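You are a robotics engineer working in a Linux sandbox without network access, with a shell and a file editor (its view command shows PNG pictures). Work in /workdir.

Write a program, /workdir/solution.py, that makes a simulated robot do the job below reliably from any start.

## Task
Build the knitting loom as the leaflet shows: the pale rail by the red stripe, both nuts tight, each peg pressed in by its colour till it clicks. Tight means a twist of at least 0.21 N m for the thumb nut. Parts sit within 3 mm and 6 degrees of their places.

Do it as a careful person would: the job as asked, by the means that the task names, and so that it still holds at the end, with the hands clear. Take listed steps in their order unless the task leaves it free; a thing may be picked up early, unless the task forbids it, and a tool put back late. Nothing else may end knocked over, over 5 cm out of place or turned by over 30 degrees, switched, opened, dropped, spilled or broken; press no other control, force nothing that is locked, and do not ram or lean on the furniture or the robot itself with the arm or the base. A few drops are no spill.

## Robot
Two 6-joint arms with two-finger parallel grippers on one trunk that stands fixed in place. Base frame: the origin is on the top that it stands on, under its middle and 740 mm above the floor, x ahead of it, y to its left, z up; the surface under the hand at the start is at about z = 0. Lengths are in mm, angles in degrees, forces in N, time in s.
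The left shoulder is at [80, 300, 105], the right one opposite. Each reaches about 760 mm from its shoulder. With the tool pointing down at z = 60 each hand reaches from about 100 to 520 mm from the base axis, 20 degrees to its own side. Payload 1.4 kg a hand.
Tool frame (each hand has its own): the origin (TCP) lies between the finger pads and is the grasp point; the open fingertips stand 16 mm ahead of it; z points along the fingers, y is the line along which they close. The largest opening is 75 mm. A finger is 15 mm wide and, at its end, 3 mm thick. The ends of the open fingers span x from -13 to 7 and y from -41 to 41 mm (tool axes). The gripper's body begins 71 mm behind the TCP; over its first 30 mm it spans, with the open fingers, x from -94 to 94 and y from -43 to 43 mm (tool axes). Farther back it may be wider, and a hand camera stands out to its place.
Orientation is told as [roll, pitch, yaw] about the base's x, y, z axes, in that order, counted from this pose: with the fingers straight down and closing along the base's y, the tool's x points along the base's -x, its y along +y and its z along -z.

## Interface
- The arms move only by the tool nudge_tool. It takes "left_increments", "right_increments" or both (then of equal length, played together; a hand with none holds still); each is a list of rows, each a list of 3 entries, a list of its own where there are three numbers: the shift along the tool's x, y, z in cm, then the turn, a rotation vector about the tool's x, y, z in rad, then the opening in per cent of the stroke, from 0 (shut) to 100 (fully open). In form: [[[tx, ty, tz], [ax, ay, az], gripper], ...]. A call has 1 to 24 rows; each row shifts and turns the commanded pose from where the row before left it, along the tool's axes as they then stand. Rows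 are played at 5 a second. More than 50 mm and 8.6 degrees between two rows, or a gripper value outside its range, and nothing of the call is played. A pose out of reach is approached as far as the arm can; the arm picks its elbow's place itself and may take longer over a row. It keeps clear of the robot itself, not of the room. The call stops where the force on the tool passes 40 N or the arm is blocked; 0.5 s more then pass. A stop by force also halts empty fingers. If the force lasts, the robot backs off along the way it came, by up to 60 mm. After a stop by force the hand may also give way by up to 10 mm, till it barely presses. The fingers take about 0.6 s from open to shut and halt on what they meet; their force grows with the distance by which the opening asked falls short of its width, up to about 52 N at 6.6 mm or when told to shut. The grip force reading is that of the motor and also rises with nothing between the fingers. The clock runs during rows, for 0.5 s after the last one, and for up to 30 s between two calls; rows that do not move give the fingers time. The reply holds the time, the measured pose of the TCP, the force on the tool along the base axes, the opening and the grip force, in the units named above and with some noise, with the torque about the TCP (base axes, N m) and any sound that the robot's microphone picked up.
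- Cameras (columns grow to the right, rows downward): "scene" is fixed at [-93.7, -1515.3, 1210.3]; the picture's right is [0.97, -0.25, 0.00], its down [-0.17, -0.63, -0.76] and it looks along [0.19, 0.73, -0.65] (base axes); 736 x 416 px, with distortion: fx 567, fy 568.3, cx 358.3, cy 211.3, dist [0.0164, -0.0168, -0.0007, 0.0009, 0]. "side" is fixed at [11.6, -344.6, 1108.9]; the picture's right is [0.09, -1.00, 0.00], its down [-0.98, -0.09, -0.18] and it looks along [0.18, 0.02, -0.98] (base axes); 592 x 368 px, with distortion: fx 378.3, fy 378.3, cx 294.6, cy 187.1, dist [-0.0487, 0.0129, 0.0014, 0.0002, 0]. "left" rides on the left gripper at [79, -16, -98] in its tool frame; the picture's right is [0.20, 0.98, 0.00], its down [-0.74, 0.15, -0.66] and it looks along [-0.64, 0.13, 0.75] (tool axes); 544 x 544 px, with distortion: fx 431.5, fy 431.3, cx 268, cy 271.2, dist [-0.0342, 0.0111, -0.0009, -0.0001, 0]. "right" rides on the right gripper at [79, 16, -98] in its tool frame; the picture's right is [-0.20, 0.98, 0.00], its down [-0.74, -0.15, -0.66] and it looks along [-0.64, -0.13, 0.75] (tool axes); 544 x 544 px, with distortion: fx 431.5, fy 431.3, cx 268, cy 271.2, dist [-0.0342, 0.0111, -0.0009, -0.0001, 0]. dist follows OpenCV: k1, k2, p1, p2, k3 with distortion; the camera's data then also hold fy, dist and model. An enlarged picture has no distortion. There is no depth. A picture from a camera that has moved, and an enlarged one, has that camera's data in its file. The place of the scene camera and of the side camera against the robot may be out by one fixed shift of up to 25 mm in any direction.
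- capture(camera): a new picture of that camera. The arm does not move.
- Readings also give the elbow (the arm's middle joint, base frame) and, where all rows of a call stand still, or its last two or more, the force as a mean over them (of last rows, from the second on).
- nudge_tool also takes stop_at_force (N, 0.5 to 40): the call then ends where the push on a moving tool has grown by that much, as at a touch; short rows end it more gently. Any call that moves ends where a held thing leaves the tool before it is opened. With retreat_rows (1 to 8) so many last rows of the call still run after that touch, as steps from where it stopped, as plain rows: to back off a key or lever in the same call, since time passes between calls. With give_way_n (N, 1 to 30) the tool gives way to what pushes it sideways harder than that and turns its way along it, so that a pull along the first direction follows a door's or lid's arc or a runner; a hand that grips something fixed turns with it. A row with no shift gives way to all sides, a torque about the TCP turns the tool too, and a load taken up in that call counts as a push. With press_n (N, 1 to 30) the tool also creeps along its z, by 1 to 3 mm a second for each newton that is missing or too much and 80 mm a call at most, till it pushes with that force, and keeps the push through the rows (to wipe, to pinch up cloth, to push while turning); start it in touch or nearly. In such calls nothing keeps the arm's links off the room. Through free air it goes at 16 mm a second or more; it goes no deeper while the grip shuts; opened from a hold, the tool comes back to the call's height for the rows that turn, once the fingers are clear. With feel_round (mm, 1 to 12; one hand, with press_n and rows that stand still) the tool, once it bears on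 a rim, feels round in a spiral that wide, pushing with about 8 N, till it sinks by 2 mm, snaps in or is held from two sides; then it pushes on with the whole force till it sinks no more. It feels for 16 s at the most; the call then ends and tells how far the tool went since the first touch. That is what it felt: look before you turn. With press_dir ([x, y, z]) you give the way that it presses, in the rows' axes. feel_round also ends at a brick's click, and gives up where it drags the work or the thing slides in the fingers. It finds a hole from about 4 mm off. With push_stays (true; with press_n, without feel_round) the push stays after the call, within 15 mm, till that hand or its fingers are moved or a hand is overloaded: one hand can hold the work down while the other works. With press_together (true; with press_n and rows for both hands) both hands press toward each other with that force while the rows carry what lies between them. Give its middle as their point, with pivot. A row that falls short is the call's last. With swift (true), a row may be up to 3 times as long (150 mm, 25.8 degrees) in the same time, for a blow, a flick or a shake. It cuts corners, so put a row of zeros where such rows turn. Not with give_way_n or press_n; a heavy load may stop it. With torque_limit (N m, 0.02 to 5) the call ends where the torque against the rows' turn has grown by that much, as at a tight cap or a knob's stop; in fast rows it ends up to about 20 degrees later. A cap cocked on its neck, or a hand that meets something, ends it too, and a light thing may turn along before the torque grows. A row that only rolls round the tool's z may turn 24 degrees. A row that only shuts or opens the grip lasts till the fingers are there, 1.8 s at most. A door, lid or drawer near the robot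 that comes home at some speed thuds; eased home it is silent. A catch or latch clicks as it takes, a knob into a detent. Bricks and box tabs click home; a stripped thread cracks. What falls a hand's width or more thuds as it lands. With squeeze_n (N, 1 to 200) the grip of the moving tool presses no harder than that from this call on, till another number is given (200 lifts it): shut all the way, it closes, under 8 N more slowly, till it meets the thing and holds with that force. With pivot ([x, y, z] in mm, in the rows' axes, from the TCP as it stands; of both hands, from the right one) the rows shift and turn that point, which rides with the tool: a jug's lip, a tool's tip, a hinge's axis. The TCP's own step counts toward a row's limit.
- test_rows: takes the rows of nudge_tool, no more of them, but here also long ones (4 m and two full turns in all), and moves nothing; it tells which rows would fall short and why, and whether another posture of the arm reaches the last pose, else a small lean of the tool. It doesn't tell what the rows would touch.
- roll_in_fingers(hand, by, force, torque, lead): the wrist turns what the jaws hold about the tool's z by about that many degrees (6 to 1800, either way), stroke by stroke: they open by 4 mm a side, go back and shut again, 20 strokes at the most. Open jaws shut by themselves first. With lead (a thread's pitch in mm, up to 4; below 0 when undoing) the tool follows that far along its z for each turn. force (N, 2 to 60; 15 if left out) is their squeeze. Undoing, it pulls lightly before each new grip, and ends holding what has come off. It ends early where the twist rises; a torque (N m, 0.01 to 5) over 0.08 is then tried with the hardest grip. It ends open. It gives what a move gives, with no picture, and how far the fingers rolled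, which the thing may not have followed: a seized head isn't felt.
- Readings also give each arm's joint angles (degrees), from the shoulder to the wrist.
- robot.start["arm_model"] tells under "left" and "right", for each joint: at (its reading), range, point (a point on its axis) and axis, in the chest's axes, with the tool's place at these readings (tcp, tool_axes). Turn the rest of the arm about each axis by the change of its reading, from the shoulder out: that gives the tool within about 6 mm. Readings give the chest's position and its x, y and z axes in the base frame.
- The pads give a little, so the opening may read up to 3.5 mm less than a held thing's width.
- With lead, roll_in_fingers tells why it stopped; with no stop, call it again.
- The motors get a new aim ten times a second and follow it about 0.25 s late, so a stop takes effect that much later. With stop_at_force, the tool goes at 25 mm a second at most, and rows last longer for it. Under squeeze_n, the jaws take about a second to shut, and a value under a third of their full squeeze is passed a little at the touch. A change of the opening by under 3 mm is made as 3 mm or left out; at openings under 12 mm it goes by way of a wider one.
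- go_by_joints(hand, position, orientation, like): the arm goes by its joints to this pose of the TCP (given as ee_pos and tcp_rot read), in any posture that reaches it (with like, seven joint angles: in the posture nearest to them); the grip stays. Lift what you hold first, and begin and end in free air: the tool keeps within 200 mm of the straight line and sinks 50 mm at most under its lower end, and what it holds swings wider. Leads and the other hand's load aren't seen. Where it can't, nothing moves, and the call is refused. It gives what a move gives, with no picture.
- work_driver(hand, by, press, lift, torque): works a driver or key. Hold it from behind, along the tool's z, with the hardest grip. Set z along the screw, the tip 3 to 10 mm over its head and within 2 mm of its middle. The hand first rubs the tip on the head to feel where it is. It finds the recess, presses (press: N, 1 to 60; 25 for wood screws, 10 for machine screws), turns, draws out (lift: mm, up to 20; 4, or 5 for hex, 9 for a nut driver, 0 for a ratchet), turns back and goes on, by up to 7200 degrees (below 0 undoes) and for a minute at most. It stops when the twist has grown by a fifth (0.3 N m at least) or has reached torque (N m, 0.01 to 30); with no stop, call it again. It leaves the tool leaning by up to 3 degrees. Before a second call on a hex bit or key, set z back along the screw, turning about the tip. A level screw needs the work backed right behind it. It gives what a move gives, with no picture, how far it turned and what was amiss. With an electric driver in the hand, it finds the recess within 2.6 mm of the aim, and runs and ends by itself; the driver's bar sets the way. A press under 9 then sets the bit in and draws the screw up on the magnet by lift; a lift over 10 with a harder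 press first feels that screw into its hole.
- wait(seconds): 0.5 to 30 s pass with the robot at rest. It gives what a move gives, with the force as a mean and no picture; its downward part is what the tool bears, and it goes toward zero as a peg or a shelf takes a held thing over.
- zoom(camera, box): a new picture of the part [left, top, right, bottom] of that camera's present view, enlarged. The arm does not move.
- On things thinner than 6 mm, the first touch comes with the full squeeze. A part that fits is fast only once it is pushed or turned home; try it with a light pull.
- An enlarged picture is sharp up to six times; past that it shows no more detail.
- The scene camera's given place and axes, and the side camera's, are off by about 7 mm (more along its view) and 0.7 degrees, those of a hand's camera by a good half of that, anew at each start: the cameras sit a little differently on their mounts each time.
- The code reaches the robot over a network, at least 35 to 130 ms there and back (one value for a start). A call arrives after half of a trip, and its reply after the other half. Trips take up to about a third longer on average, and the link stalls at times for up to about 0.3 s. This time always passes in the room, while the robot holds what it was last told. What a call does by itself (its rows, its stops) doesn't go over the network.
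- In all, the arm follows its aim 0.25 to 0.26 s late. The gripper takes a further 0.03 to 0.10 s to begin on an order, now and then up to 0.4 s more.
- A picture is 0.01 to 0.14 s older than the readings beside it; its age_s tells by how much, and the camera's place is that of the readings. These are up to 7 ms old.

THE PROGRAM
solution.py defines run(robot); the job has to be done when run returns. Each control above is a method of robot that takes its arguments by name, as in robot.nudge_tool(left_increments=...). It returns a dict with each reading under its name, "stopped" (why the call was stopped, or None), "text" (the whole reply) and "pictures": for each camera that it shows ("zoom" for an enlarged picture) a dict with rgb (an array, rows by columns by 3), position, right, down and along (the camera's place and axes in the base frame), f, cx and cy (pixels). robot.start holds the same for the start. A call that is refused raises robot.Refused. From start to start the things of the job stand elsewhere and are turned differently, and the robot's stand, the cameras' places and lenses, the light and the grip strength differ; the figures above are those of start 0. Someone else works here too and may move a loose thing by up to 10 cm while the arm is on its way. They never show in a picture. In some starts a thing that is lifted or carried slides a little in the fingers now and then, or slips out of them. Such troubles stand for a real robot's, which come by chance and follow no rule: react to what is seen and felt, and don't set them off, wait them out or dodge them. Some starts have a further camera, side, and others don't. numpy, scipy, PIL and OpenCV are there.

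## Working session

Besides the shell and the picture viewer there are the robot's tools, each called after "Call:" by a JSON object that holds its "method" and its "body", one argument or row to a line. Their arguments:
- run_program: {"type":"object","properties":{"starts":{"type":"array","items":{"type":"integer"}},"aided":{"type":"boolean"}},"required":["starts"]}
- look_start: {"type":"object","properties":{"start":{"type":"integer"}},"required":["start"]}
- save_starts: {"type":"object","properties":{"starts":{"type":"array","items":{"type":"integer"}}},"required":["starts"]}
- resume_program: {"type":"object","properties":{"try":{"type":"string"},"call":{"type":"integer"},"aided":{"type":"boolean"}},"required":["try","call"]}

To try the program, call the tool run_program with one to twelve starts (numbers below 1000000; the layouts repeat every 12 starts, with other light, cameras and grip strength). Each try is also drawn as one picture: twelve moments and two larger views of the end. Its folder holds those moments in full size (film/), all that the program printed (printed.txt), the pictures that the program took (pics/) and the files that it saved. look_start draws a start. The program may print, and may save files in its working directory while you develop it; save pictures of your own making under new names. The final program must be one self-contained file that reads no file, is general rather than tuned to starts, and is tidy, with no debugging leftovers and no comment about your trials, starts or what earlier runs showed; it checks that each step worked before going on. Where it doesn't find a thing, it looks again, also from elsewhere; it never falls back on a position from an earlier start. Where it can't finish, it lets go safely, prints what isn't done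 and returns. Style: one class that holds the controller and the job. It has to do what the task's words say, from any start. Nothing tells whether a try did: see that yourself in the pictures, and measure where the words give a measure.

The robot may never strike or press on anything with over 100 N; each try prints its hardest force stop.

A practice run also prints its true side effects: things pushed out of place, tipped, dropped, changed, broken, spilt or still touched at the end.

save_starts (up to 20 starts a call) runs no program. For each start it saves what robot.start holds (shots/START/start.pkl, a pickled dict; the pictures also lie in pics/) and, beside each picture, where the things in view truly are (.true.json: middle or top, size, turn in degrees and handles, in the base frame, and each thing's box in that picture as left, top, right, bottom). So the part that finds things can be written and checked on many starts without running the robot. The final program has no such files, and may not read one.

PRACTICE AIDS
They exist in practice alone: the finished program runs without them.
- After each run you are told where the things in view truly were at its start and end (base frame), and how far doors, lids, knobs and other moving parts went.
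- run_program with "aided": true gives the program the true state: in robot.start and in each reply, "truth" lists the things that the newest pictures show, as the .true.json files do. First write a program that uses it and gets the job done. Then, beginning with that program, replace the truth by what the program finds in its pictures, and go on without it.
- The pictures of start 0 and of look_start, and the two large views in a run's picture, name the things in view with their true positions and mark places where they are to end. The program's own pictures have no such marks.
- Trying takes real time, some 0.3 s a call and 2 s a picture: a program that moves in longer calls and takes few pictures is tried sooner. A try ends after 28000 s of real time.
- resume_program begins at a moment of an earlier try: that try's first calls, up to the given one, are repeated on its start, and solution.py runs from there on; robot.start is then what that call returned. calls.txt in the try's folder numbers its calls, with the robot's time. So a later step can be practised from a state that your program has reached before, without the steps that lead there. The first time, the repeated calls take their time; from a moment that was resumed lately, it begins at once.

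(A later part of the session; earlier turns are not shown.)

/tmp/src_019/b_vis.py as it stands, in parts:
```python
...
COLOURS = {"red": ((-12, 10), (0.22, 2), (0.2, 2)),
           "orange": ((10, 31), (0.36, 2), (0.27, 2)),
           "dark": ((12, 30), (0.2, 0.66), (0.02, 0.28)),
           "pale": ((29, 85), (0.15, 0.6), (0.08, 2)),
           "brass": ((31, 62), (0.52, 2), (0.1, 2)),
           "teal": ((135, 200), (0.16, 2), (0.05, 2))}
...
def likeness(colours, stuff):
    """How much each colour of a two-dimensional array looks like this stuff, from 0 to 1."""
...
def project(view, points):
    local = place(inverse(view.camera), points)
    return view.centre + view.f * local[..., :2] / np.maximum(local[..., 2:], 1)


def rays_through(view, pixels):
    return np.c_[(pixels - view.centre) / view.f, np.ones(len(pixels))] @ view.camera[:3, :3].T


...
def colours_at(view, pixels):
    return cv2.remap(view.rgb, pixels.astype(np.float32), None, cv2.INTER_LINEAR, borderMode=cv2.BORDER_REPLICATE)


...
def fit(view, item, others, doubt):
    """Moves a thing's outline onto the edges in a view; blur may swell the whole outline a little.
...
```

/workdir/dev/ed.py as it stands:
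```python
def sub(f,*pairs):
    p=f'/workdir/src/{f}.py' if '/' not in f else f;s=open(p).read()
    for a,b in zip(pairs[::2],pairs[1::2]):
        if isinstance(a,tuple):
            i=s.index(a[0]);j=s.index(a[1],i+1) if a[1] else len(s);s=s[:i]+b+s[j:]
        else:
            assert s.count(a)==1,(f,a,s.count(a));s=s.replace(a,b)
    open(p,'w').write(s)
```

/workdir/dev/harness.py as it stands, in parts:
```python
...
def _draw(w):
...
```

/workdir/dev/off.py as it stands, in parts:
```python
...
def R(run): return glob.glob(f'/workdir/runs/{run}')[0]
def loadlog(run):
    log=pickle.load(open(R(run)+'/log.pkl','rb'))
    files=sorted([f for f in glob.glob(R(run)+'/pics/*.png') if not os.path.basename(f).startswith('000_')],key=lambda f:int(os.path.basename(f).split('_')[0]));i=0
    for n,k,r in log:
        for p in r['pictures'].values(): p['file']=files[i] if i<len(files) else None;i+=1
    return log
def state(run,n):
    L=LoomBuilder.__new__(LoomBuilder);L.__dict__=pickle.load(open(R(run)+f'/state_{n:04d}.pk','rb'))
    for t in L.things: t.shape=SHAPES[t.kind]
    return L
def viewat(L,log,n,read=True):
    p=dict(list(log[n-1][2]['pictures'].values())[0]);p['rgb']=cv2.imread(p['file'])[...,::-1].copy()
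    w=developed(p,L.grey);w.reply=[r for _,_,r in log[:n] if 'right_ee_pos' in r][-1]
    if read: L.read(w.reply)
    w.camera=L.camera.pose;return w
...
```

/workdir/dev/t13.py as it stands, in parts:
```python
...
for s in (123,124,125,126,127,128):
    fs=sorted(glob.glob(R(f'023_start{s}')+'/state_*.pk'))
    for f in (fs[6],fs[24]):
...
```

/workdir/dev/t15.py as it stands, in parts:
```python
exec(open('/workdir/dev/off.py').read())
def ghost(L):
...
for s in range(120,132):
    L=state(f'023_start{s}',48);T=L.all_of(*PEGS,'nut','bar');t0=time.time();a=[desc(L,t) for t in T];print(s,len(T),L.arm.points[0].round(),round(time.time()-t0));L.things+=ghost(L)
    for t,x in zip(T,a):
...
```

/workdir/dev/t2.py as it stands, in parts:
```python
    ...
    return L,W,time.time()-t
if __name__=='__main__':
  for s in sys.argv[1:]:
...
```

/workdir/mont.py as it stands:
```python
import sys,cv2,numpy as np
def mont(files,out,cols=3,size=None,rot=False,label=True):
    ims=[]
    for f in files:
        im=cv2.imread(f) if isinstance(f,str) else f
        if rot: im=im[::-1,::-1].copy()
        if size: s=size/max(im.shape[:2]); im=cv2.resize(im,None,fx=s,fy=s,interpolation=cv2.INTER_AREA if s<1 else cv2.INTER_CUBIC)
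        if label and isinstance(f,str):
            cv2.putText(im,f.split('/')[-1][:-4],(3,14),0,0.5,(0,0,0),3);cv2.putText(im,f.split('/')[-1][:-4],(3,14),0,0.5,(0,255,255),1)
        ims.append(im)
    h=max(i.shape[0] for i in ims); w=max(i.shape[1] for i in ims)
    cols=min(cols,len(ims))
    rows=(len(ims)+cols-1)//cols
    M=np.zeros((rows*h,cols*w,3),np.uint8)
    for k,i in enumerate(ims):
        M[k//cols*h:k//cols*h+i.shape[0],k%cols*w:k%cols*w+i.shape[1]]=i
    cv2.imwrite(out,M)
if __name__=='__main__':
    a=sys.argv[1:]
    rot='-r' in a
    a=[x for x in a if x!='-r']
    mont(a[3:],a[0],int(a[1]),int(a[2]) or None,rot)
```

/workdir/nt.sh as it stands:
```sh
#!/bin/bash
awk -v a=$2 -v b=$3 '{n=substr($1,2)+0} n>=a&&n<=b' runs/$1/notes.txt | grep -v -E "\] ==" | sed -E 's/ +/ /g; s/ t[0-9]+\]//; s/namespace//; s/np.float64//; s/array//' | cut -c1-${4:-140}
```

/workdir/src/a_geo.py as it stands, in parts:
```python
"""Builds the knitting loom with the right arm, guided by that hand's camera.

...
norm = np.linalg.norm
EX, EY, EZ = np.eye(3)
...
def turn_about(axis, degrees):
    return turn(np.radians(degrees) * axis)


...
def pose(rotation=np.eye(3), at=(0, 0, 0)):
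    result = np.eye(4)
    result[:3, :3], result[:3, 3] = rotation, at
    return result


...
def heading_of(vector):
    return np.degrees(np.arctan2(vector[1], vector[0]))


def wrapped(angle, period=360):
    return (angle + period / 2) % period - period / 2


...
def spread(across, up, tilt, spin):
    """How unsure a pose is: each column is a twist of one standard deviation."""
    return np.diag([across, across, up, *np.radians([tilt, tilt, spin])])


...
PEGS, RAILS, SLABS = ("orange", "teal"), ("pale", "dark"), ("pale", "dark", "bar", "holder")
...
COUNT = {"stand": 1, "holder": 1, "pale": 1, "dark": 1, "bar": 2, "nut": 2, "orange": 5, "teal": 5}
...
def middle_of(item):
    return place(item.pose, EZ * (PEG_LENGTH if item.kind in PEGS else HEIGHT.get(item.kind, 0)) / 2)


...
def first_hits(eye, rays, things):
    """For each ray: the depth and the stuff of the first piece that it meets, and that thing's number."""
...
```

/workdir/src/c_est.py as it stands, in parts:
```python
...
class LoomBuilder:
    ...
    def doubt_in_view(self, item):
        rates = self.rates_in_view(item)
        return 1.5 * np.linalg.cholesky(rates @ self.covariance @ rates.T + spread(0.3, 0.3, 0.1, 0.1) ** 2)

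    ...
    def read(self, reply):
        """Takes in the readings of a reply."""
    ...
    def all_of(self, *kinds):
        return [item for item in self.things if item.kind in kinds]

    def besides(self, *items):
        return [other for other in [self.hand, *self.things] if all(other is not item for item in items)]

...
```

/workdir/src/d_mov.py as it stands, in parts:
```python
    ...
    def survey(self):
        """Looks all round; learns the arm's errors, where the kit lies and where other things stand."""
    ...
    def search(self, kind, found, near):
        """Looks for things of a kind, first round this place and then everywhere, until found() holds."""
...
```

View /workdir/v/a.png

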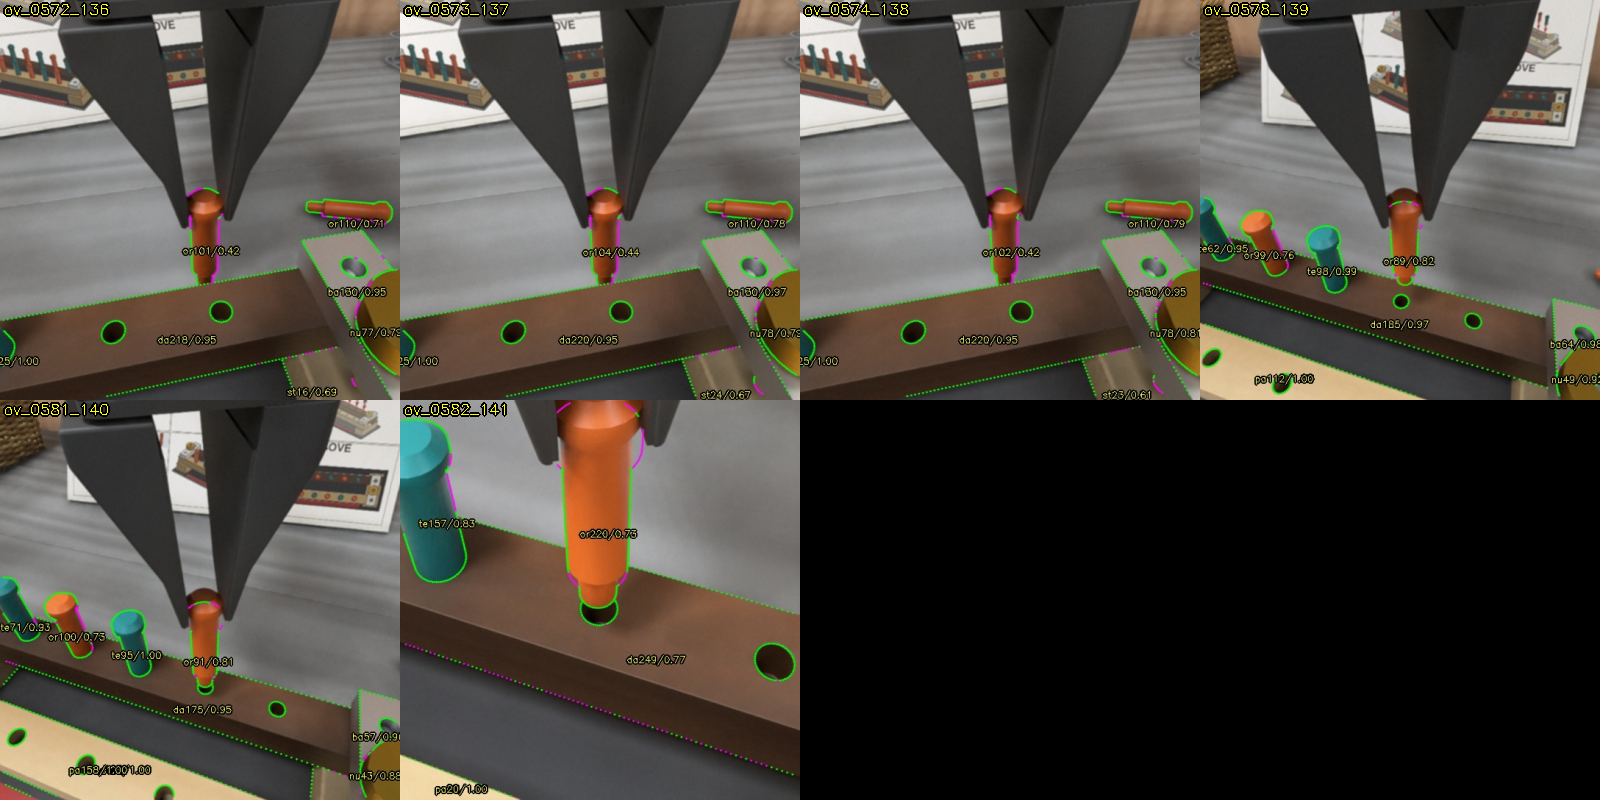

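```bash
cd /workdir && cat > dev/t16.py <<'P'
exec(open('/workdir/dev/off.py').read())
def bench(runs,per=9):
    B=[]
    for run in runs:
        log=loadlog(run);ns=[int(f[-7:-3]) for f in sorted(glob.glob(R(run)+'/state_*.pk'))];ns=[n for n in ns if n>48 and log[n-1][0]=='capture'][:34]
        for n in [ns[i] for i in np.unique(np.linspace(0,len(ns)-1,per).astype(int))]:
            L=state(run,n);B.append((run,n,L,viewat(L,log,n,False)))
    return B
def report(B):
    A={}
    for run,n,L,w in B:
        for t in L.things:
            if t.missed>1: continue
            f=fit(w,t,L.besides(t),L.doubt_in_view(t))
            if f.count>=40 and norm(middle_of(t)-w.camera[:3,3])<330: A.setdefault(run,{}).setdefault(t.kind,[]).append((f.found.mean(),f.share))
    for run,a in A.items(): print(run[-3:],' '.join(f'{k[:3]} {100*np.mean(a[k],0)[0]:.0f}/{100*np.mean(a[k],0)[1]:.0f}/{100*np.min(a[k],0)[1]:.0f}' for k in COUNT if k in a))
if __name__=='__main__' and sys.argv[0].endswith('t16.py'): report(bench([f'023_start{s}' for s in range(120,132)]))
P
python3 dev/t16.py; cat > dev/t17.py <<'P'
exec(open('/workdir/dev/off.py').read())
run='023_start130';log=loadlog(run);L=state(run,574);w=viewat(L,log,574,False);t=L.held
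f=fit(w,t,L.besides(t),spread(1.5,1.5,5,0));U=project(w,f.points);print(L.grey)
for i in np.flatnonzero(~f.found)[::9]:
    c=cv2.cvtColor(np.maximum(colours_at(w,(U[i]+np.arange(-5,6,1.25)[:,None]*f.normals[i])[None]),1e-3),cv2.COLOR_RGB2HSV)[0]
    print(f.normals[i],c[:,0].round().astype(int),(100*c[:,1]).astype(int),(100*c[:,2]).astype(int))
u=U.mean(0).astype(int);raw=cv2.imread(list(log[573][2]['pictures'].values())[0]['file'])
cv2.imwrite('/workdir/v/a.png',cv2.resize(raw[u[1]-90:u[1]+90,u[0]-60:u[0]+60][::-1,::-1],None,fx=4,fy=4,interpolation=cv2.INTER_NEAREST))
P
python3 dev/t17.py | tr -s ' '
```

```text
120 sta 99/88/77 hol 100/100/100 pal 98/93/85 dar 79/74/38 bar 97/93/88 nut 96/92/79 ora 89/84/45 tea 99/98/92
121 sta 99/90/61 pal 98/98/92 dar 94/94/86 bar 98/97/95 nut 90/87/83 ora 84/82/67
122 sta 100/94/80 hol 100/100/100 pal 97/97/85 dar 85/84/72 bar 97/95/88 nut 83/80/75 ora 77/71/57 tea 100/98/96
123 sta 96/85/71 hol 100/100/99 pal 97/97/93 dar 88/88/57 bar 99/98/96 nut 92/90/86 ora 95/91/58 tea 98/95/65
124 sta 98/84/76 pal 100/99/98 dar 93/93/82 bar 97/95/87 nut 92/87/78 ora 95/90/77 tea 99/97/91
125 sta 99/85/80 hol 100/100/100 pal 100/98/95 dar 88/88/80 bar 97/94/88 nut 89/81/67 ora 99/96/86 tea 96/91/74
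126 sta 100/92/86 hol 100/100/99 pal 99/99/98 dar 90/89/55 bar 99/98/94 nut 96/92/82 ora 96/92/81 tea 97/94/86
127 sta 94/74/71 hol 100/100/100 pal 99/99/98 dar 93/93/74 bar 95/93/91 nut 92/87/64 ora 93/88/68 tea 96/90/69
128 sta 94/85/74 hol 100/100/100 pal 100/100/99 dar 94/93/85 bar 96/93/76 nut 86/85/75 ora 98/98/96 tea 99/94/86
129 sta 99/94/77 hol 100/100/100 pal 99/99/98 dar 90/89/80 bar 99/97/92 nut 87/81/74 ora 98/90/90
130 sta 98/91/76 hol 100/100/100 pal 99/98/95 dar 94/93/85 bar 93/92/88 nut 94/89/83 ora 68/66/1 tea 100/98/96
131 sta 99/91/68 hol 100/100/100 pal 96/95/79 dar 95/94/85 bar 99/97/91 nut 98/97/97
[1.01 1.03 0.96]
[-1. -0.02] [ 21 20 20 19 18 17 13 8 356] [88 86 83 76 60 37 17 6 2] [34 33 32 31 32 36 42 46 47]
[-1. -0.03] [16 15 15 14 15 17 34 39 39] [56 51 44 34 23 12 5 3 2] [43 46 49 51 49 44 42 41 41]
[-1. -0.03] [16 17 16 15 14 15 18 11 31] [61 55 47 35 22 11 4 1 2] [40 43 46 49 49 44 42 41 42]
[-1. -0.03] [ 18 16 15 15 15 14 17 356 355] [67 59 51 36 19 7 2 2 2] [35 36 37 39 42 42 41 41 41]
[-0.56 -0.83] [21 20 19 18 16 14 31 45 15] [84 81 75 54 22 7 1 1 1] [31 31 30 32 42 48 48 47 47]
[0.58 0.82] [20 20 20 19 21 23 19 28 8] [78 69 54 30 13 5 2 1 1] [16 14 14 17 26 39 47 48 48]
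[-0.8 -0.6] [20 20 19 18 16 13 12 7 9] [79 77 73 60 34 14 9 11 17] [45 40 35 31 33 38 37 31 25]
```

View /workdir/v/a.png

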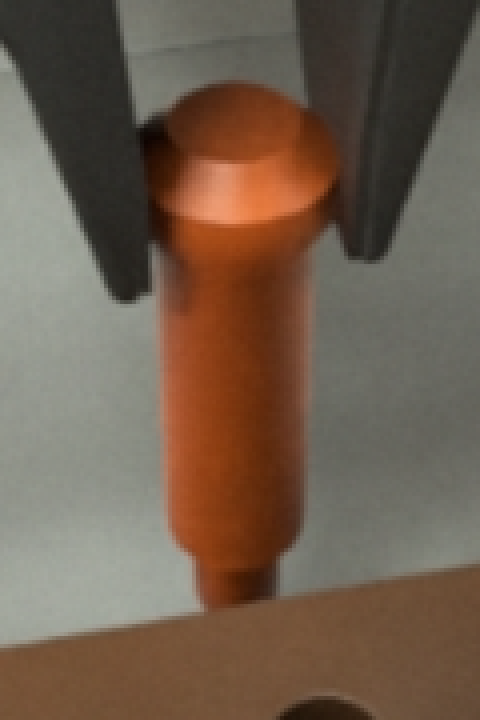

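```bash
cd /workdir && cat > dev/t18.py <<'P'
exec(open('/workdir/dev/t16.py').read())
B=bench([f'023_start{s}' for s in range(120,132)],14);C={}
for run,n,L,w in B:
    U=np.mgrid[4:540:4,4:540:4].reshape(2,-1).T.astype(float);T=L.besides()
    hs=[first_hits(w.camera[:3,3],rays_through(w,U+d),T) for d in ((3,3),(-3,3),(3,-3),(-3,-3))]
    ok=np.all([(h[1]==hs[0][1])&(h[2]==hs[0][2]) for h in hs],0)&np.array([bool(t.seen) for t in T]+[False])[hs[0][2]]
    c=cv2.cvtColor(np.maximum(colours_at(w,U[None]),1e-3),cv2.COLOR_RGB2HSV)[0]
    for k in COLOURS: C.setdefault(k,[]).append(c[ok&(hs[0][1]==k)])
C={k:np.vstack(v) for k,v in C.items()};pickle.dump(C,open('cols.pk','wb'))
def plot(ks,fx,xr):
    im=np.zeros((500,500,3))
    for k,col in ks:
        h=np.histogram2d(1-C[k][:,1],fx(C[k]),125,[(0,1),xr])[0];h=np.log1p(h/len(C[k])*30000);im+=cv2.resize(h/5,(500,500),interpolation=0)[...,None]*col
    im=np.uint8(np.clip(im,0,1)*255);im[::50]=im[:,::50]=90;return im
ks=[('orange',(0,0,1)),('dark',(0,1,0))]
cv2.imwrite('/workdir/v/a.png',np.hstack([plot(ks,lambda c:c[:,2],(0,1)),plot(ks+[('pale',(1,0,0)),('brass',(.5,.5,.5)),('red',(.8,0,.8))],lambda c:wrapped(c[:,0]),(-20,80)),plot([('teal',(1,1,0))],lambda c:c[:,2],(0,1))]))
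P
python3 dev/t18.py
```

```text
(no output)
```

View /workdir/v/a.png

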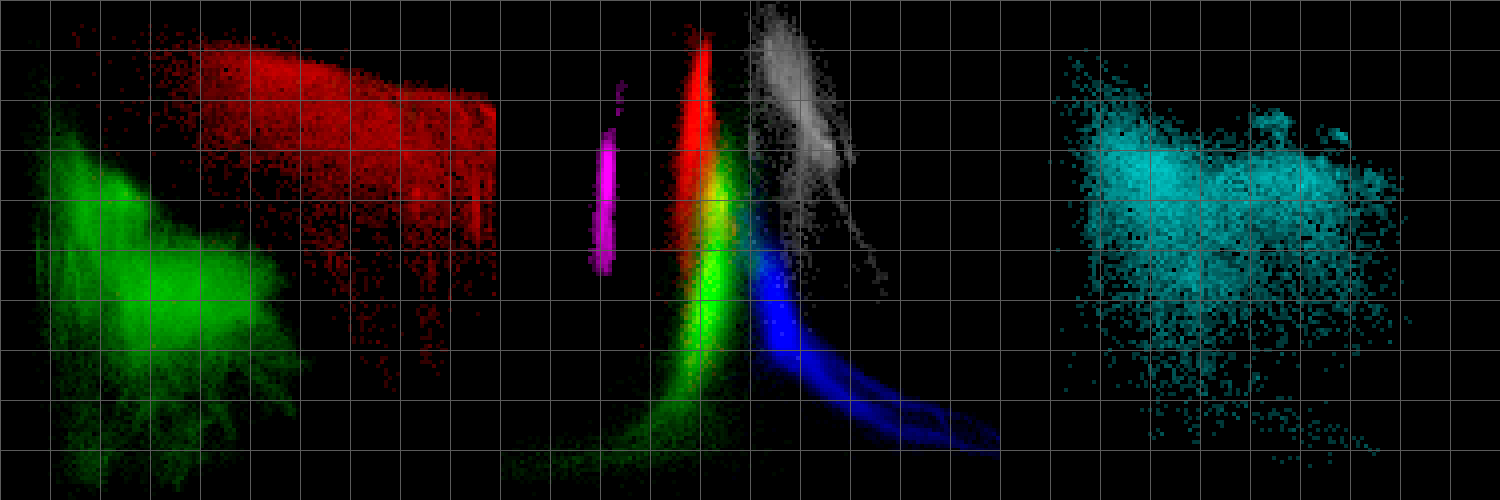

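```bash
cd /workdir && python3 - <<'P'
import sys;sys.path.insert(0,'dev')
from ed import sub
sub('b_vis',('COLOURS = {','\n\ndef grey_of'),'''# The ranges of hue, saturation, chroma and vividness.
COLOURS = {"red": ((-12, 10), (0.22, 2), (0.2, 2), (0, 2)),
           "orange": ((10, 29), (0.3, 2), (0.1, 2), (0.88, 2)),
           "dark": ((11, 30), (0.18, 2), (0.02, 0.32), (0, 0.92)),
           "pale": ((29, 85), (0.15, 0.6), (0.08, 2), (0, 2)),
           "brass": ((28, 62), (0.42, 2), (0.08, 2), (0, 2)),
           "teal": ((135, 200), (0.16, 2), (0.05, 2), (0, 2))}
''',
('    for measure, (low, high), soft in zip(','        result = np.minimum'),'''    measures = wrapped(hue - 90) + 90, saturation, saturation * value, saturation + 0.6 * value
    for measure, (low, high), soft in zip(measures, COLOURS[stuff], (6, 0.1, 0.06, 0.1)):
''',
'''            gate[rows] = inside * (1 - 0.9''','''            elif name == "orange":
                inside = np.maximum(inside, 0.6 * likeness(colours[rows, 1:-9], "dark"))
            gate[rows] = inside * (1 - 0.9''')
sub('a_geo','[(4.5, 14.67), (15, 14.67)]','[(4.5, 14.57), (15, 14.57)]')
P
python3 dev/t16.py; cat > dev/t17.py <<'P'
exec(open('/workdir/dev/t16.py').read())
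B=bench([f'023_start{s}' for s in range(120,132)],34);W=[]
for run,n,L,w in B:
    for t in L.all_of(*PEGS,'nut','bar'):
        if t.missed>1 or norm(middle_of(t)-w.camera[:3,3])>230: continue
        f=fit(w,t,L.besides(t),L.doubt_in_view(t))
        if f.count>=50: W.append((f.share,run,n,t,w,f))
W.sort(key=lambda x:x[0]);print(len(W),np.percentile([x[0] for x in W],[1,5,25,50]));ims=[]
for s,run,n,t,w,f in W[:18]:
    w.fits=[(t.kind,f,w.camera,'')];u=544-project(w,f.points).mean(0);c=cv2.resize(cv2.getRectSubPix(_draw(w),(170,170),tuple(map(float,u))),(260,260));cv2.putText(c,f'{run[-3:]} {n}',(3,14),0,.5,(255,255,255));ims.append(c)
cv2.imwrite('/workdir/v/a.png',np.vstack([np.hstack(ims[i:i+6]) for i in (0,6,12)]))
P
python3 dev/t17.py
```

```text
120 sta 99/88/77 hol 100/100/100 pal 98/93/85 dar 81/76/46 bar 97/93/88 nut 96/92/85 ora 100/94/83 tea 99/98/92
121 sta 99/90/61 pal 98/98/92 dar 96/95/86 bar 98/97/95 nut 96/93/88 ora 100/99/98
122 sta 100/94/80 hol 100/100/100 pal 97/97/85 dar 86/84/72 bar 97/95/88 nut 92/88/86 ora 99/94/94 tea 100/98/96
123 sta 96/85/71 hol 100/100/99 pal 97/97/93 dar 91/91/70 bar 99/98/96 nut 99/96/93 ora 100/98/93 tea 98/95/65
124 sta 98/84/76 pal 100/99/98 dar 93/93/81 bar 97/94/87 nut 95/90/81 ora 100/97/88 tea 99/97/91
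125 sta 99/85/80 hol 100/100/100 pal 100/98/95 dar 88/88/80 bar 97/94/88 nut 91/82/64 ora 100/97/88 tea 96/91/74
126 sta 100/92/86 hol 100/100/99 pal 99/99/98 dar 90/89/55 bar 99/98/94 nut 98/92/87 ora 100/97/90 tea 97/94/86
127 sta 94/74/71 hol 100/100/100 pal 99/99/98 dar 94/94/78 bar 95/93/90 nut 99/92/85 ora 100/96/88 tea 96/90/69
128 sta 94/85/74 hol 100/100/100 pal 100/100/99 dar 94/94/85 bar 96/93/76 nut 95/95/88 ora 100/100/99 tea 99/94/86
129 sta 99/94/77 hol 100/100/100 pal 99/99/98 dar 91/91/84 bar 99/97/92 nut 97/88/83 ora 100/99/99
130 sta 98/91/76 hol 100/100/100 pal 99/98/95 dar 94/93/85 bar 94/92/88 nut 94/85/76 ora 76/74/2 tea 100/98/96
131 sta 99/91/68 hol 100/100/100 pal 96/95/79 dar 95/94/83 bar 99/97/91 nut 100/100/100
666 [0.63 0.82 0.92 0.97]
```

View /workdir/v/a.png

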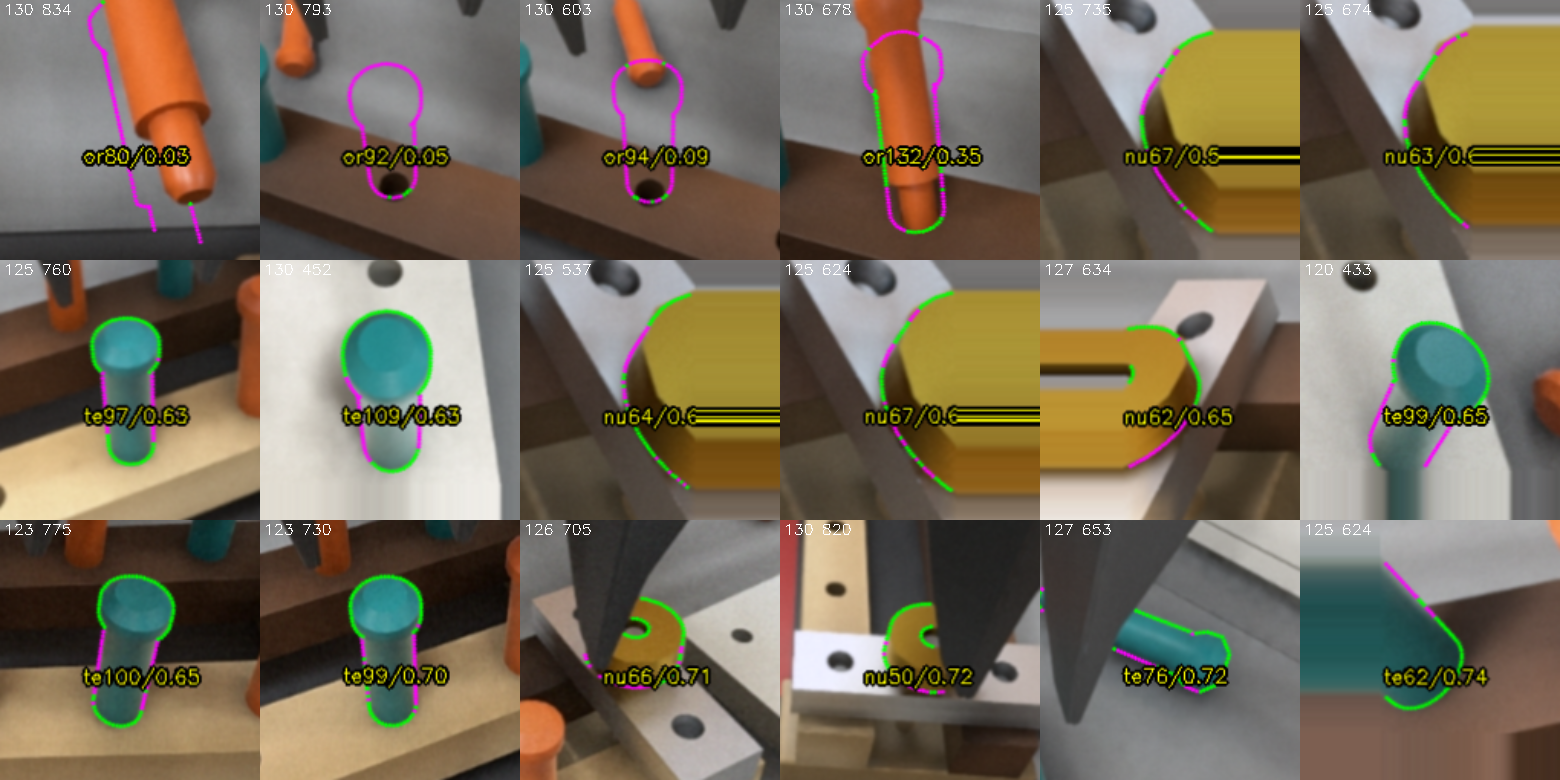

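```bash
cd /workdir && cat > dev/sh.py <<'P'
import re,glob,sys,numpy as np
np.set_printoptions(precision=1,suppress=True)
H=[];G=[]
for d in sorted(g for r in sys.argv[1:] for g in glob.glob(f'/workdir/runs/{r}_start*')):
    for l in open(d+'/notes.txt'):
        n=l[1:].split()[0]
        m=re.search(r'pick (\w+) .*width=([\d.]+), lean=(-?\d+)',l)
        if m: k=m.groups()
        m=re.search(r'at grip \[(.*?)\] \[(.*)\]',l)
        if m:
            g=np.array(m[1].split(),float)[:3];fz=float(m[2].split(',')[2]);G.append([*g,fz])
            if (abs(g).max()>2.5 or fz>8) and g[2]<12: print(d[-3:],n,'grip',*k,g,fz)
        m=re.search(r'held ([\d.]+) \[(.*?)\]',l)
        if m:
            v=np.array(m[2].split(),float);H.append(v)
            if abs(v-(0,0,10)).max()>2.6: print(d[-3:],n,*k,m[1],v,g)
        m=re.search(r'surprise (\w+) hand ([\d.]+) (.*)',l)
        if m and float(m[2])>25: print(d[-3:],n,'sur',m[1],m[2],re.sub(' +',' ',m[3]))
print(len(H),np.mean(H,0),np.std(H,0),np.mean(G,0),np.std(G,0))
P
python3 dev/sh.py 023; grep -h swivelled runs/023*/notes.txt | sed -E 's/.*\[ ?([-0-9.]+) +([-0-9.]+) .*/\1,\2/' | tr '\n' ' '; grep -h twists runs/023*/notes.txt | tr -s ' ' | awk '{n=NF; printf "%s:%s,%s,%s(%d) ",$4,$(n-2),$(n-1),$n,n-4}'
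```

```text
124 59 pale 26 0 25.8 [-0.5 -0.2  7.3] [ 0.1 -0.6 -1.2]
125 152 grip bar 26 28 [ 1.1 -2.8 -1.1] 0.3
125 453 grip teal 16 8 [-2.8 -0.5  0.5] 2.0
125 720 grip teal 16 0 [0.1 0.1 3. ] 2.1
125 837 grip teal 12.5 15 [-0.4  2.7 -0.1] 2.5
128 198 grip nut 29.5 0 [-0.3  0.8  5.6] 1.9
128 201 nut 29.5 0 28.7 [ 0.2 -0.4 14.8] [-0.3  0.8  5.6]
129 116 sur bar 85.93 187 0.88 [-0.57 0.12 -1.5 -0.02 -0.59 -0.04]
129 145 bar 26 0 25.2 [ 2.9 -0.1 11.5] [ 1.2 -0.1  1.8]
130 117 sur bar 91.82 185 0.76 [-1.08 0.33 -1. -0.21 -0.02 -0.15]
130 343 nut 29.5 42 28.3 [ 0.7 -0.6 12.7] [ 0.  -0.7  0.6]
130 644 sur orange 26.93 86 0.66 [-3.77 -1.21 0.87 -0.88 1.27 0.68]
159 [ 0.1 -0.   9.7] [0.8 0.3 0.9] [-0.5  0.   0.7  2. ] [0.7 0.8 2.8 0.9]
-0.16,0.02 -0.17,-0.03 -0.23,0. -0.18,0. -0.18,0.01 -0.16,-0.01 -0.22,-0. -0.18,0. -0.18,0.01 -0.19,0.05 -0.22,0.02 -0.18,0.01 -0.19,0.04 -0.23,0. -0.22,0.01 -0.18,0.04 -0.17,0.02 -0.18,0.02 -0.2,-0.01 -0.23,0.03 -0.16,0.01 -0.19,-0.02 -0.2,0.05 -0.27,-0.01 -0.21,0.03 -0.23,-0.01 -0.18,-0.02 -0.2,0.01 -0.21,0. -0.19,0.03 -0.16,-0.01 -0.16,-0.04 -0.18,-0.03 -0.24,-0.03 0.1:-0.06,0.01,-0.04](18) 0.1:0.,-0.02,-0.05](18) 0.1:0.23,0.33,0.34](18) 0.06:0.01,-0.01,0.01](19) 0.06:0.31,0.39,0.32](11) 0.08:0.,-0.03,-0.01](18) 0.08:0.26,0.33,0.35](20) 0.07:0.01,0.04,-0.03](19) 0.07:0.27,0.33,0.36](20) 0.06:0.,0.,](20) 0.06:0.29,0.33,0.39](21) 0.08:0.01,-0.02,-0.03](18) 0.08:0.27,0.36,0.33](19) 0.07:0.01,0.,-0.02](19) 0.07:0.21,0.34,0.32](19) 0.08:0.01,0.01,0.02](19) 0.08:0.05,0.17,0.16](19) 0.08:0.,0.35,0.35](4) 0.08:0.2,0.4,0.43](5) 0.09:-0.02,0.,](19) 0.1:0.31,0.33,0.33](20) 0.08:-0.01,0.01,0.01](19) 0.08:0.3,0.33,0.33](19) 0.08:0.,0.,](19) 0.08:-0.01,0.01,0.05](19) 0.08:0.31,0.36,0.35](12) 0.09:0.11,0.21,0.27](19) 0.09:0.21,0.49,0.45](6) 0.1:0.03,-0.03,-0.03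](18) 0.1:-0.03,-0.03,-0.01](18) 0.1:0.31,0.34,0.37](16) 0.06:0.02,0.02,0.02](19) 0.06:0.31,0.33,0.35](21) 0.06:0.02,-0.01,-0.02](19) 0.06:0.03,0.01,0.04](19) 0.06:0.25,0.32,0.32](10) 0.06:0.22,0.28,0.35](20) 
```

```bash
cd /workdir && python3 - <<'P'
import sys;sys.path.insert(0,'dev')
from ed import sub
sub('b_vis','''            gate[rows] = inside * (1 - 0.9''','''            elif name == "teal":
                inside = np.maximum(inside, 0.6 * cv2.dilate(inside, np.ones((1, 8)), anchor=(7, 0)))
            gate[rows] = inside * (1 - 0.9''')
P
cat > dev/t19.py <<'P'
exec(open('/workdir/dev/off.py').read())
KN={'knitting':'stand','pale':'pale','dark':'dark','clamp':'bar','orange':'orange','teal':'teal','thumb':'nut'}
def resurvey(run):
    log=loadlog(run);S=state(run,0);L=S;L.robot=None;it=iter(range(2,49,2))
    def travel(h): L.n=next(it);L.read(log[L.n-2][2])
    L.travel=travel;L.picture=lambda: viewat(L,log,L.n,False);L.survey();del L.travel,L.picture;L.aim=L.joints
    T={}
    for n,k,r in log[:48]:
        for t in r.get('truth') or []:
            k=KN.get(t['name'].split()[0])
            if k and not any(a==k and norm(np.subtract(b,t['centre']))<5 for a,b in T): T[k,tuple(t['centre'])]=t
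    return L,T
if sys.argv[0].endswith('t19.py'):
  for run in sys.argv[1:]:
    L,T=resurvey(run);F=np.r_[L.arm.points[0,:2],0];st=[np.array(c) for k,c in T if k=='stand'][0];a=heading_of(st-F)-heading_of(L.all_of('stand')[0].pose[:3,3]-F);E=[];out=[]
    for k,c in T:
        d=[(F+turn_about(EZ,a)@(middle_of(t)-F)-c)[:2] for t in L.all_of(k)]+[np.array([99,99])];d=min(d,key=norm);E.append(norm(d))
        if norm(d)>7: out.append((k,c[:2],d.round().tolist()))
    print(run,len(L.things),len(T),round(a,1),round(np.median(E),1),out);pickle.dump(L.__dict__,open(f'/tmp/off/S{run[-3:]}.pk','wb'))
P
python3 dev/t19.py 023_start12{0..5} > /tmp/o1 & python3 dev/t19.py 023_start{126..131} > /tmp/o2; wait; cat /tmp/o1 /tmp/o2; ./nt.sh 023_start128 185 200 200
```

```text
023_start120 18 16 -0.5 26.9 [('stand', (275.0, -252.0), [-22.0, -5.0]), ('pale', (386.0, -237.0), [-22.0, -8.0]), ('dark', (469.0, -269.0), [-22.0, -9.0]), ('bar', (167.0, -125.0), [-19.0, -3.0]), ('bar', (462.0, -21.0), [-16.0, -10.0]), ('orange', (243.0, -466.0), [-26.0, -5.0]), ('teal', (358.0, -522.0), [-27.0, -7.0]), ('orange', (243.0, -508.0), [-27.0, -4.0]), ('teal', (383.0, -604.0), [-29.0, -7.0]), ('orange', (177.0, -615.0), [-29.0, -3.0]), ('teal', (89.0, -442.0), [-26.0, -2.0]), ('orange', (386.0, -459.0), [-26.0, -7.0]), ('teal', (288.0, -634.0), [-30.0, -5.0]), ('orange', (288.0, -550.0), [-28.0, -5.0]), ('teal', (243.0, -592.0), [-29.0, -4.0]), ('nut', (62.0, 85.0), [-15.0, -1.0])]
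023_start121 18 16 1.7 18.1 [('stand', (243.0, -218.0), [10.0, 4.0]), ('pale', (412.0, -198.0), [10.0, 9.0]), ('dark', (466.0, -298.0), [13.0, 10.0]), ('orange', (324.0, -420.0), [15.0, 6.0]), ('teal', (386.0, -513.0), [18.0, 8.0]), ('orange', (243.0, -508.0), [17.0, 4.0]), ('teal', (433.0, -566.0), [20.0, 10.0]), ('orange', (112.0, -631.0), [21.0, 1.0]), ('teal', (243.0, -550.0), [19.0, 4.0]), ('orange', (327.0, -476.0), [17.0, 6.0]), ('teal', (366.0, -576.0), [19.0, 8.0]), ('orange', (288.0, -550.0), [18.0, 6.0]), ('teal', (243.0, -592.0), [20.0, 4.0])]
023_start122 18 16 0.6 16.0 [('stand', (280.0, -250.0), [-15.0, -3.0]), ('pale', (380.0, -236.0), [-16.0, -3.0]), ('dark', (441.0, -377.0), [-15.0, -4.0]), ('bar', (349.0, 47.0), [-15.0, -4.0]), ('bar', (141.0, -136.0), [-15.0, -3.0]), ('orange', (146.0, -444.0), [-15.0, -4.0]), ('teal', (288.0, -508.0), [-16.0, -3.0]), ('orange', (243.0, -508.0), [-16.0, -4.0]), ('teal', (288.0, -592.0), [-16.0, -3.0]), ('orange', (131.0, -643.0), [-15.0, -4.0]), ('teal', (95.0, -503.0), [-16.0, -3.0]), ('orange', (338.0, -479.0), [-16.0, -4.0]), ('teal', (288.0, -634.0), [-16.0, -3.0]), ('orange', (288.0, -550.0), [-16.0, -4.0]), ('teal', (186.0, -547.0), [-16.0, -4.0]), ('nut', (285.0, 22.0), [-15.0, -3.0])]
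023_start123 18 16 -1.4 4.1 [('dark', (468.0, -142.0), [7.0, -2.0]), ('bar', (401.0, -12.0), [9.0, -0.0]), ('bar', (140.0, -76.0), [8.0, 3.0]), ('nut', (244.0, 74.0), [9.0, 1.0])]
023_start124 18 16 -0.2 11.6 [('stand', (280.0, -235.0), [10.0, 3.0]), ('pale', (390.0, -250.0), [10.0, 4.0]), ('dark', (446.0, -237.0), [10.0, 4.0]), ('bar', (283.0, 21.0), [7.0, 3.0]), ('bar', (111.0, -102.0), [8.0, 1.0]), ('orange', (131.0, -389.0), [11.0, 2.0]), ('teal', (420.0, -463.0), [11.0, 4.0]), ('orange', (149.0, -479.0), [11.0, 2.0]), ('teal', (282.0, -577.0), [12.0, 3.0]), ('orange', (130.0, -711.0), [13.0, 1.0]), ('teal', (238.0, -534.0), [12.0, 2.0]), ('orange', (337.0, -437.0), [11.0, 4.0]), ('teal', (339.0, -696.0), [13.0, 3.0]), ('orange', (283.0, -535.0), [12.0, 3.0]), ('teal', (155.0, -609.0), [13.0, 2.0]), ('nut', (149.0, 85.0), [7.0, 3.0])]
023_start125 17 16 -2.7 14.8 [('dark', (453.0, -258.0), [-4.0, -8.0]), ('bar', (476.0, -2.0), [99, 99]), ('orange', (243.0, -466.0), [-13.0, -0.0]), ('teal', (345.0, -521.0), [-15.0, -4.0]), ('orange', (80.0, -502.0), [-13.0, 6.0]), ('teal', (288.0, -592.0), [-18.0, -1.0]), ('orange', (169.0, -702.0), [-21.0, 3.0]), ('teal', (143.0, -524.0), [-15.0, 4.0]), ('orange', (402.0, -437.0), [-11.0, -6.0]), ('teal', (301.0, -696.0), [-21.0, -1.0]), ('orange', (288.0, -550.0), [-16.0, -2.0]), ('teal', (163.0, -577.0), [-16.0, 3.0]), ('nut', (306.0, 103.0), [9.0, -3.0])]
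023_start126 17 16 1.6 5.2 [('orange', (181.0, -683.0), [8.0, -0.0]), ('teal', (355.0, -743.0), [99, 99]), ('teal', (83.0, -592.0), [7.0, -3.0])]
023_start127 17 16 -0.4 12.0 [('stand', (261.0, -265.0), [12.0, 2.0]), ('pale', (379.0, -235.0), [13.0, 3.0]), ('dark', (435.0, -232.0), [12.0, 2.0]), ('bar', (429.0, -15.0), [99, 99]), ('bar', (185.0, -42.0), [12.0, 3.0]), ('orange', (243.0, -466.0), [11.0, 3.0]), ('teal', (347.0, -523.0), [11.0, 3.0]), ('orange', (68.0, -472.0), [11.0, 3.0]), ('teal', (431.0, -510.0), [12.0, 3.0]), ('orange', (203.0, -707.0), [11.0, 2.0]), ('teal', (243.0, -550.0), [11.0, 3.0]), ('orange', (387.0, -453.0), [12.0, 2.0]), ('teal', (283.0, -726.0), [11.0, 2.0]), ('orange', (371.0, -607.0), [12.0, 3.0]), ('teal', (192.0, -558.0), [11.0, 3.0]), ('nut', (270.0, 52.0), [13.0, 4.0])]
023_start128 18 16 -2.2 25.0 [('stand', (280.0, -200.0), [-15.0, -7.0]), ('pale', (411.0, -224.0), [-16.0, -11.0]), ('dark', (479.0, -90.0), [-11.0, -14.0]), ('bar', (390.0, 52.0), [-5.0, -11.0]), ('bar', (266.0, 15.0), [-7.0, -6.0]), ('orange', (156.0, -274.0), [-18.0, -3.0]), ('teal', (473.0, -434.0), [-23.0, -13.0]), ('orange', (243.0, -458.0), [-24.0, -5.0]), ('teal', (405.0, -533.0), [-27.0, -11.0]), ('orange', (164.0, -502.0), [-25.0, -2.0]), ('teal', (243.0, -500.0), [-26.0, -5.0]), ('orange', (430.0, -410.0), [-22.0, -12.0]), ('teal', (176.0, -675.0), [-31.0, -3.0]), ('orange', (288.0, -500.0), [-26.0, -7.0]), ('teal', (243.0, -542.0), [-27.0, -5.0])]
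023_start129 18 16 -1.0 23.5 [('stand', (267.0, -253.0), [-18.0, -4.0]), ('pale', (381.0, -242.0), [-17.0, -8.0]), ('dark', (444.0, -226.0), [-17.0, -9.0]), ('bar', (378.0, 6.0), [-11.0, -8.0]), ('bar', (248.0, -14.0), [-12.0, -4.0]), ('orange', (150.0, -338.0), [-20.0, -1.0]), ('teal', (414.0, -454.0), [-22.0, -8.0]), ('orange', (243.0, -508.0), [-24.0, -4.0]), ('teal', (322.0, -604.0), [-27.0, -5.0]), ('orange', (123.0, -699.0), [-29.0, -2.0]), ('teal', (243.0, -550.0), [-25.0, -4.0]), ('orange', (363.0, -489.0), [-23.0, -6.0]), ('teal', (344.0, -725.0), [-29.0, -7.0]), ('orange', (350.0, -563.0), [-25.0, -7.0]), ('teal', (90.0, -500.0), [-23.0, -0.0]), ('nut', (121.0, 47.0), [-10.0, -1.0])]
023_start130 18 16 -0.2 12.9 [('stand', (280.0, -150.0), [-8.0, -5.0]), ('pale', (403.0, -155.0), [-7.0, -7.0]), ('dark', (478.0, -195.0), [-8.0, -8.0]), ('bar', (119.0, -127.0), [-8.0, -3.0]), ('bar', (352.0, 89.0), [-4.0, -6.0]), ('orange', (171.0, -350.0), [-11.0, -3.0]), ('teal', (323.0, -396.0), [-12.0, -6.0]), ('orange', (243.0, -408.0), [-12.0, -5.0]), ('teal', (364.0, -526.0), [-14.0, -7.0]), ('orange', (187.0, -521.0), [-14.0, -4.0]), ('teal', (243.0, -450.0), [-13.0, -5.0]), ('orange', (393.0, -345.0), [-10.0, -7.0]), ('teal', (352.0, -604.0), [-15.0, -7.0]), ('orange', (430.0, -437.0), [-12.0, -8.0]), ('teal', (243.0, -492.0), [-14.0, -5.0])]
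023_start131 18 16 -1.1 7.4 [('teal', (411.0, -403.0), [-8.0, -4.0]), ('orange', (158.0, -372.0), [-8.0, 1.0]), ('teal', (288.0, -492.0), [-10.0, -2.0]), ('orange', (262.0, -596.0), [-13.0, -2.0]), ('teal', (87.0, -422.0), [-9.0, 2.0]), ('orange', (344.0, -336.0), [-6.0, -3.0]), ('teal', (422.0, -508.0), [-11.0, -5.0]), ('orange', (288.0, -450.0), [-10.0, -2.0]), ('teal', (96.0, -499.0), [-9.0, 3.0])]
[185 left bar True True [-0.28 -0.28 0.44 -0.06 -0.23 0.06]
[185 STEP left thumb nut
[185 pick nut [142.74 127.94 7.49] (spot=([ 0., 0., 12.]), heading=20, width=29.5, lean=0, opening=43.5, direct=True, cost=(0.0))
[198 at grip [-0.31 0.78 5.6 0.15 -0.01 0.08] [-0.2, -1.5, 1.9]
```

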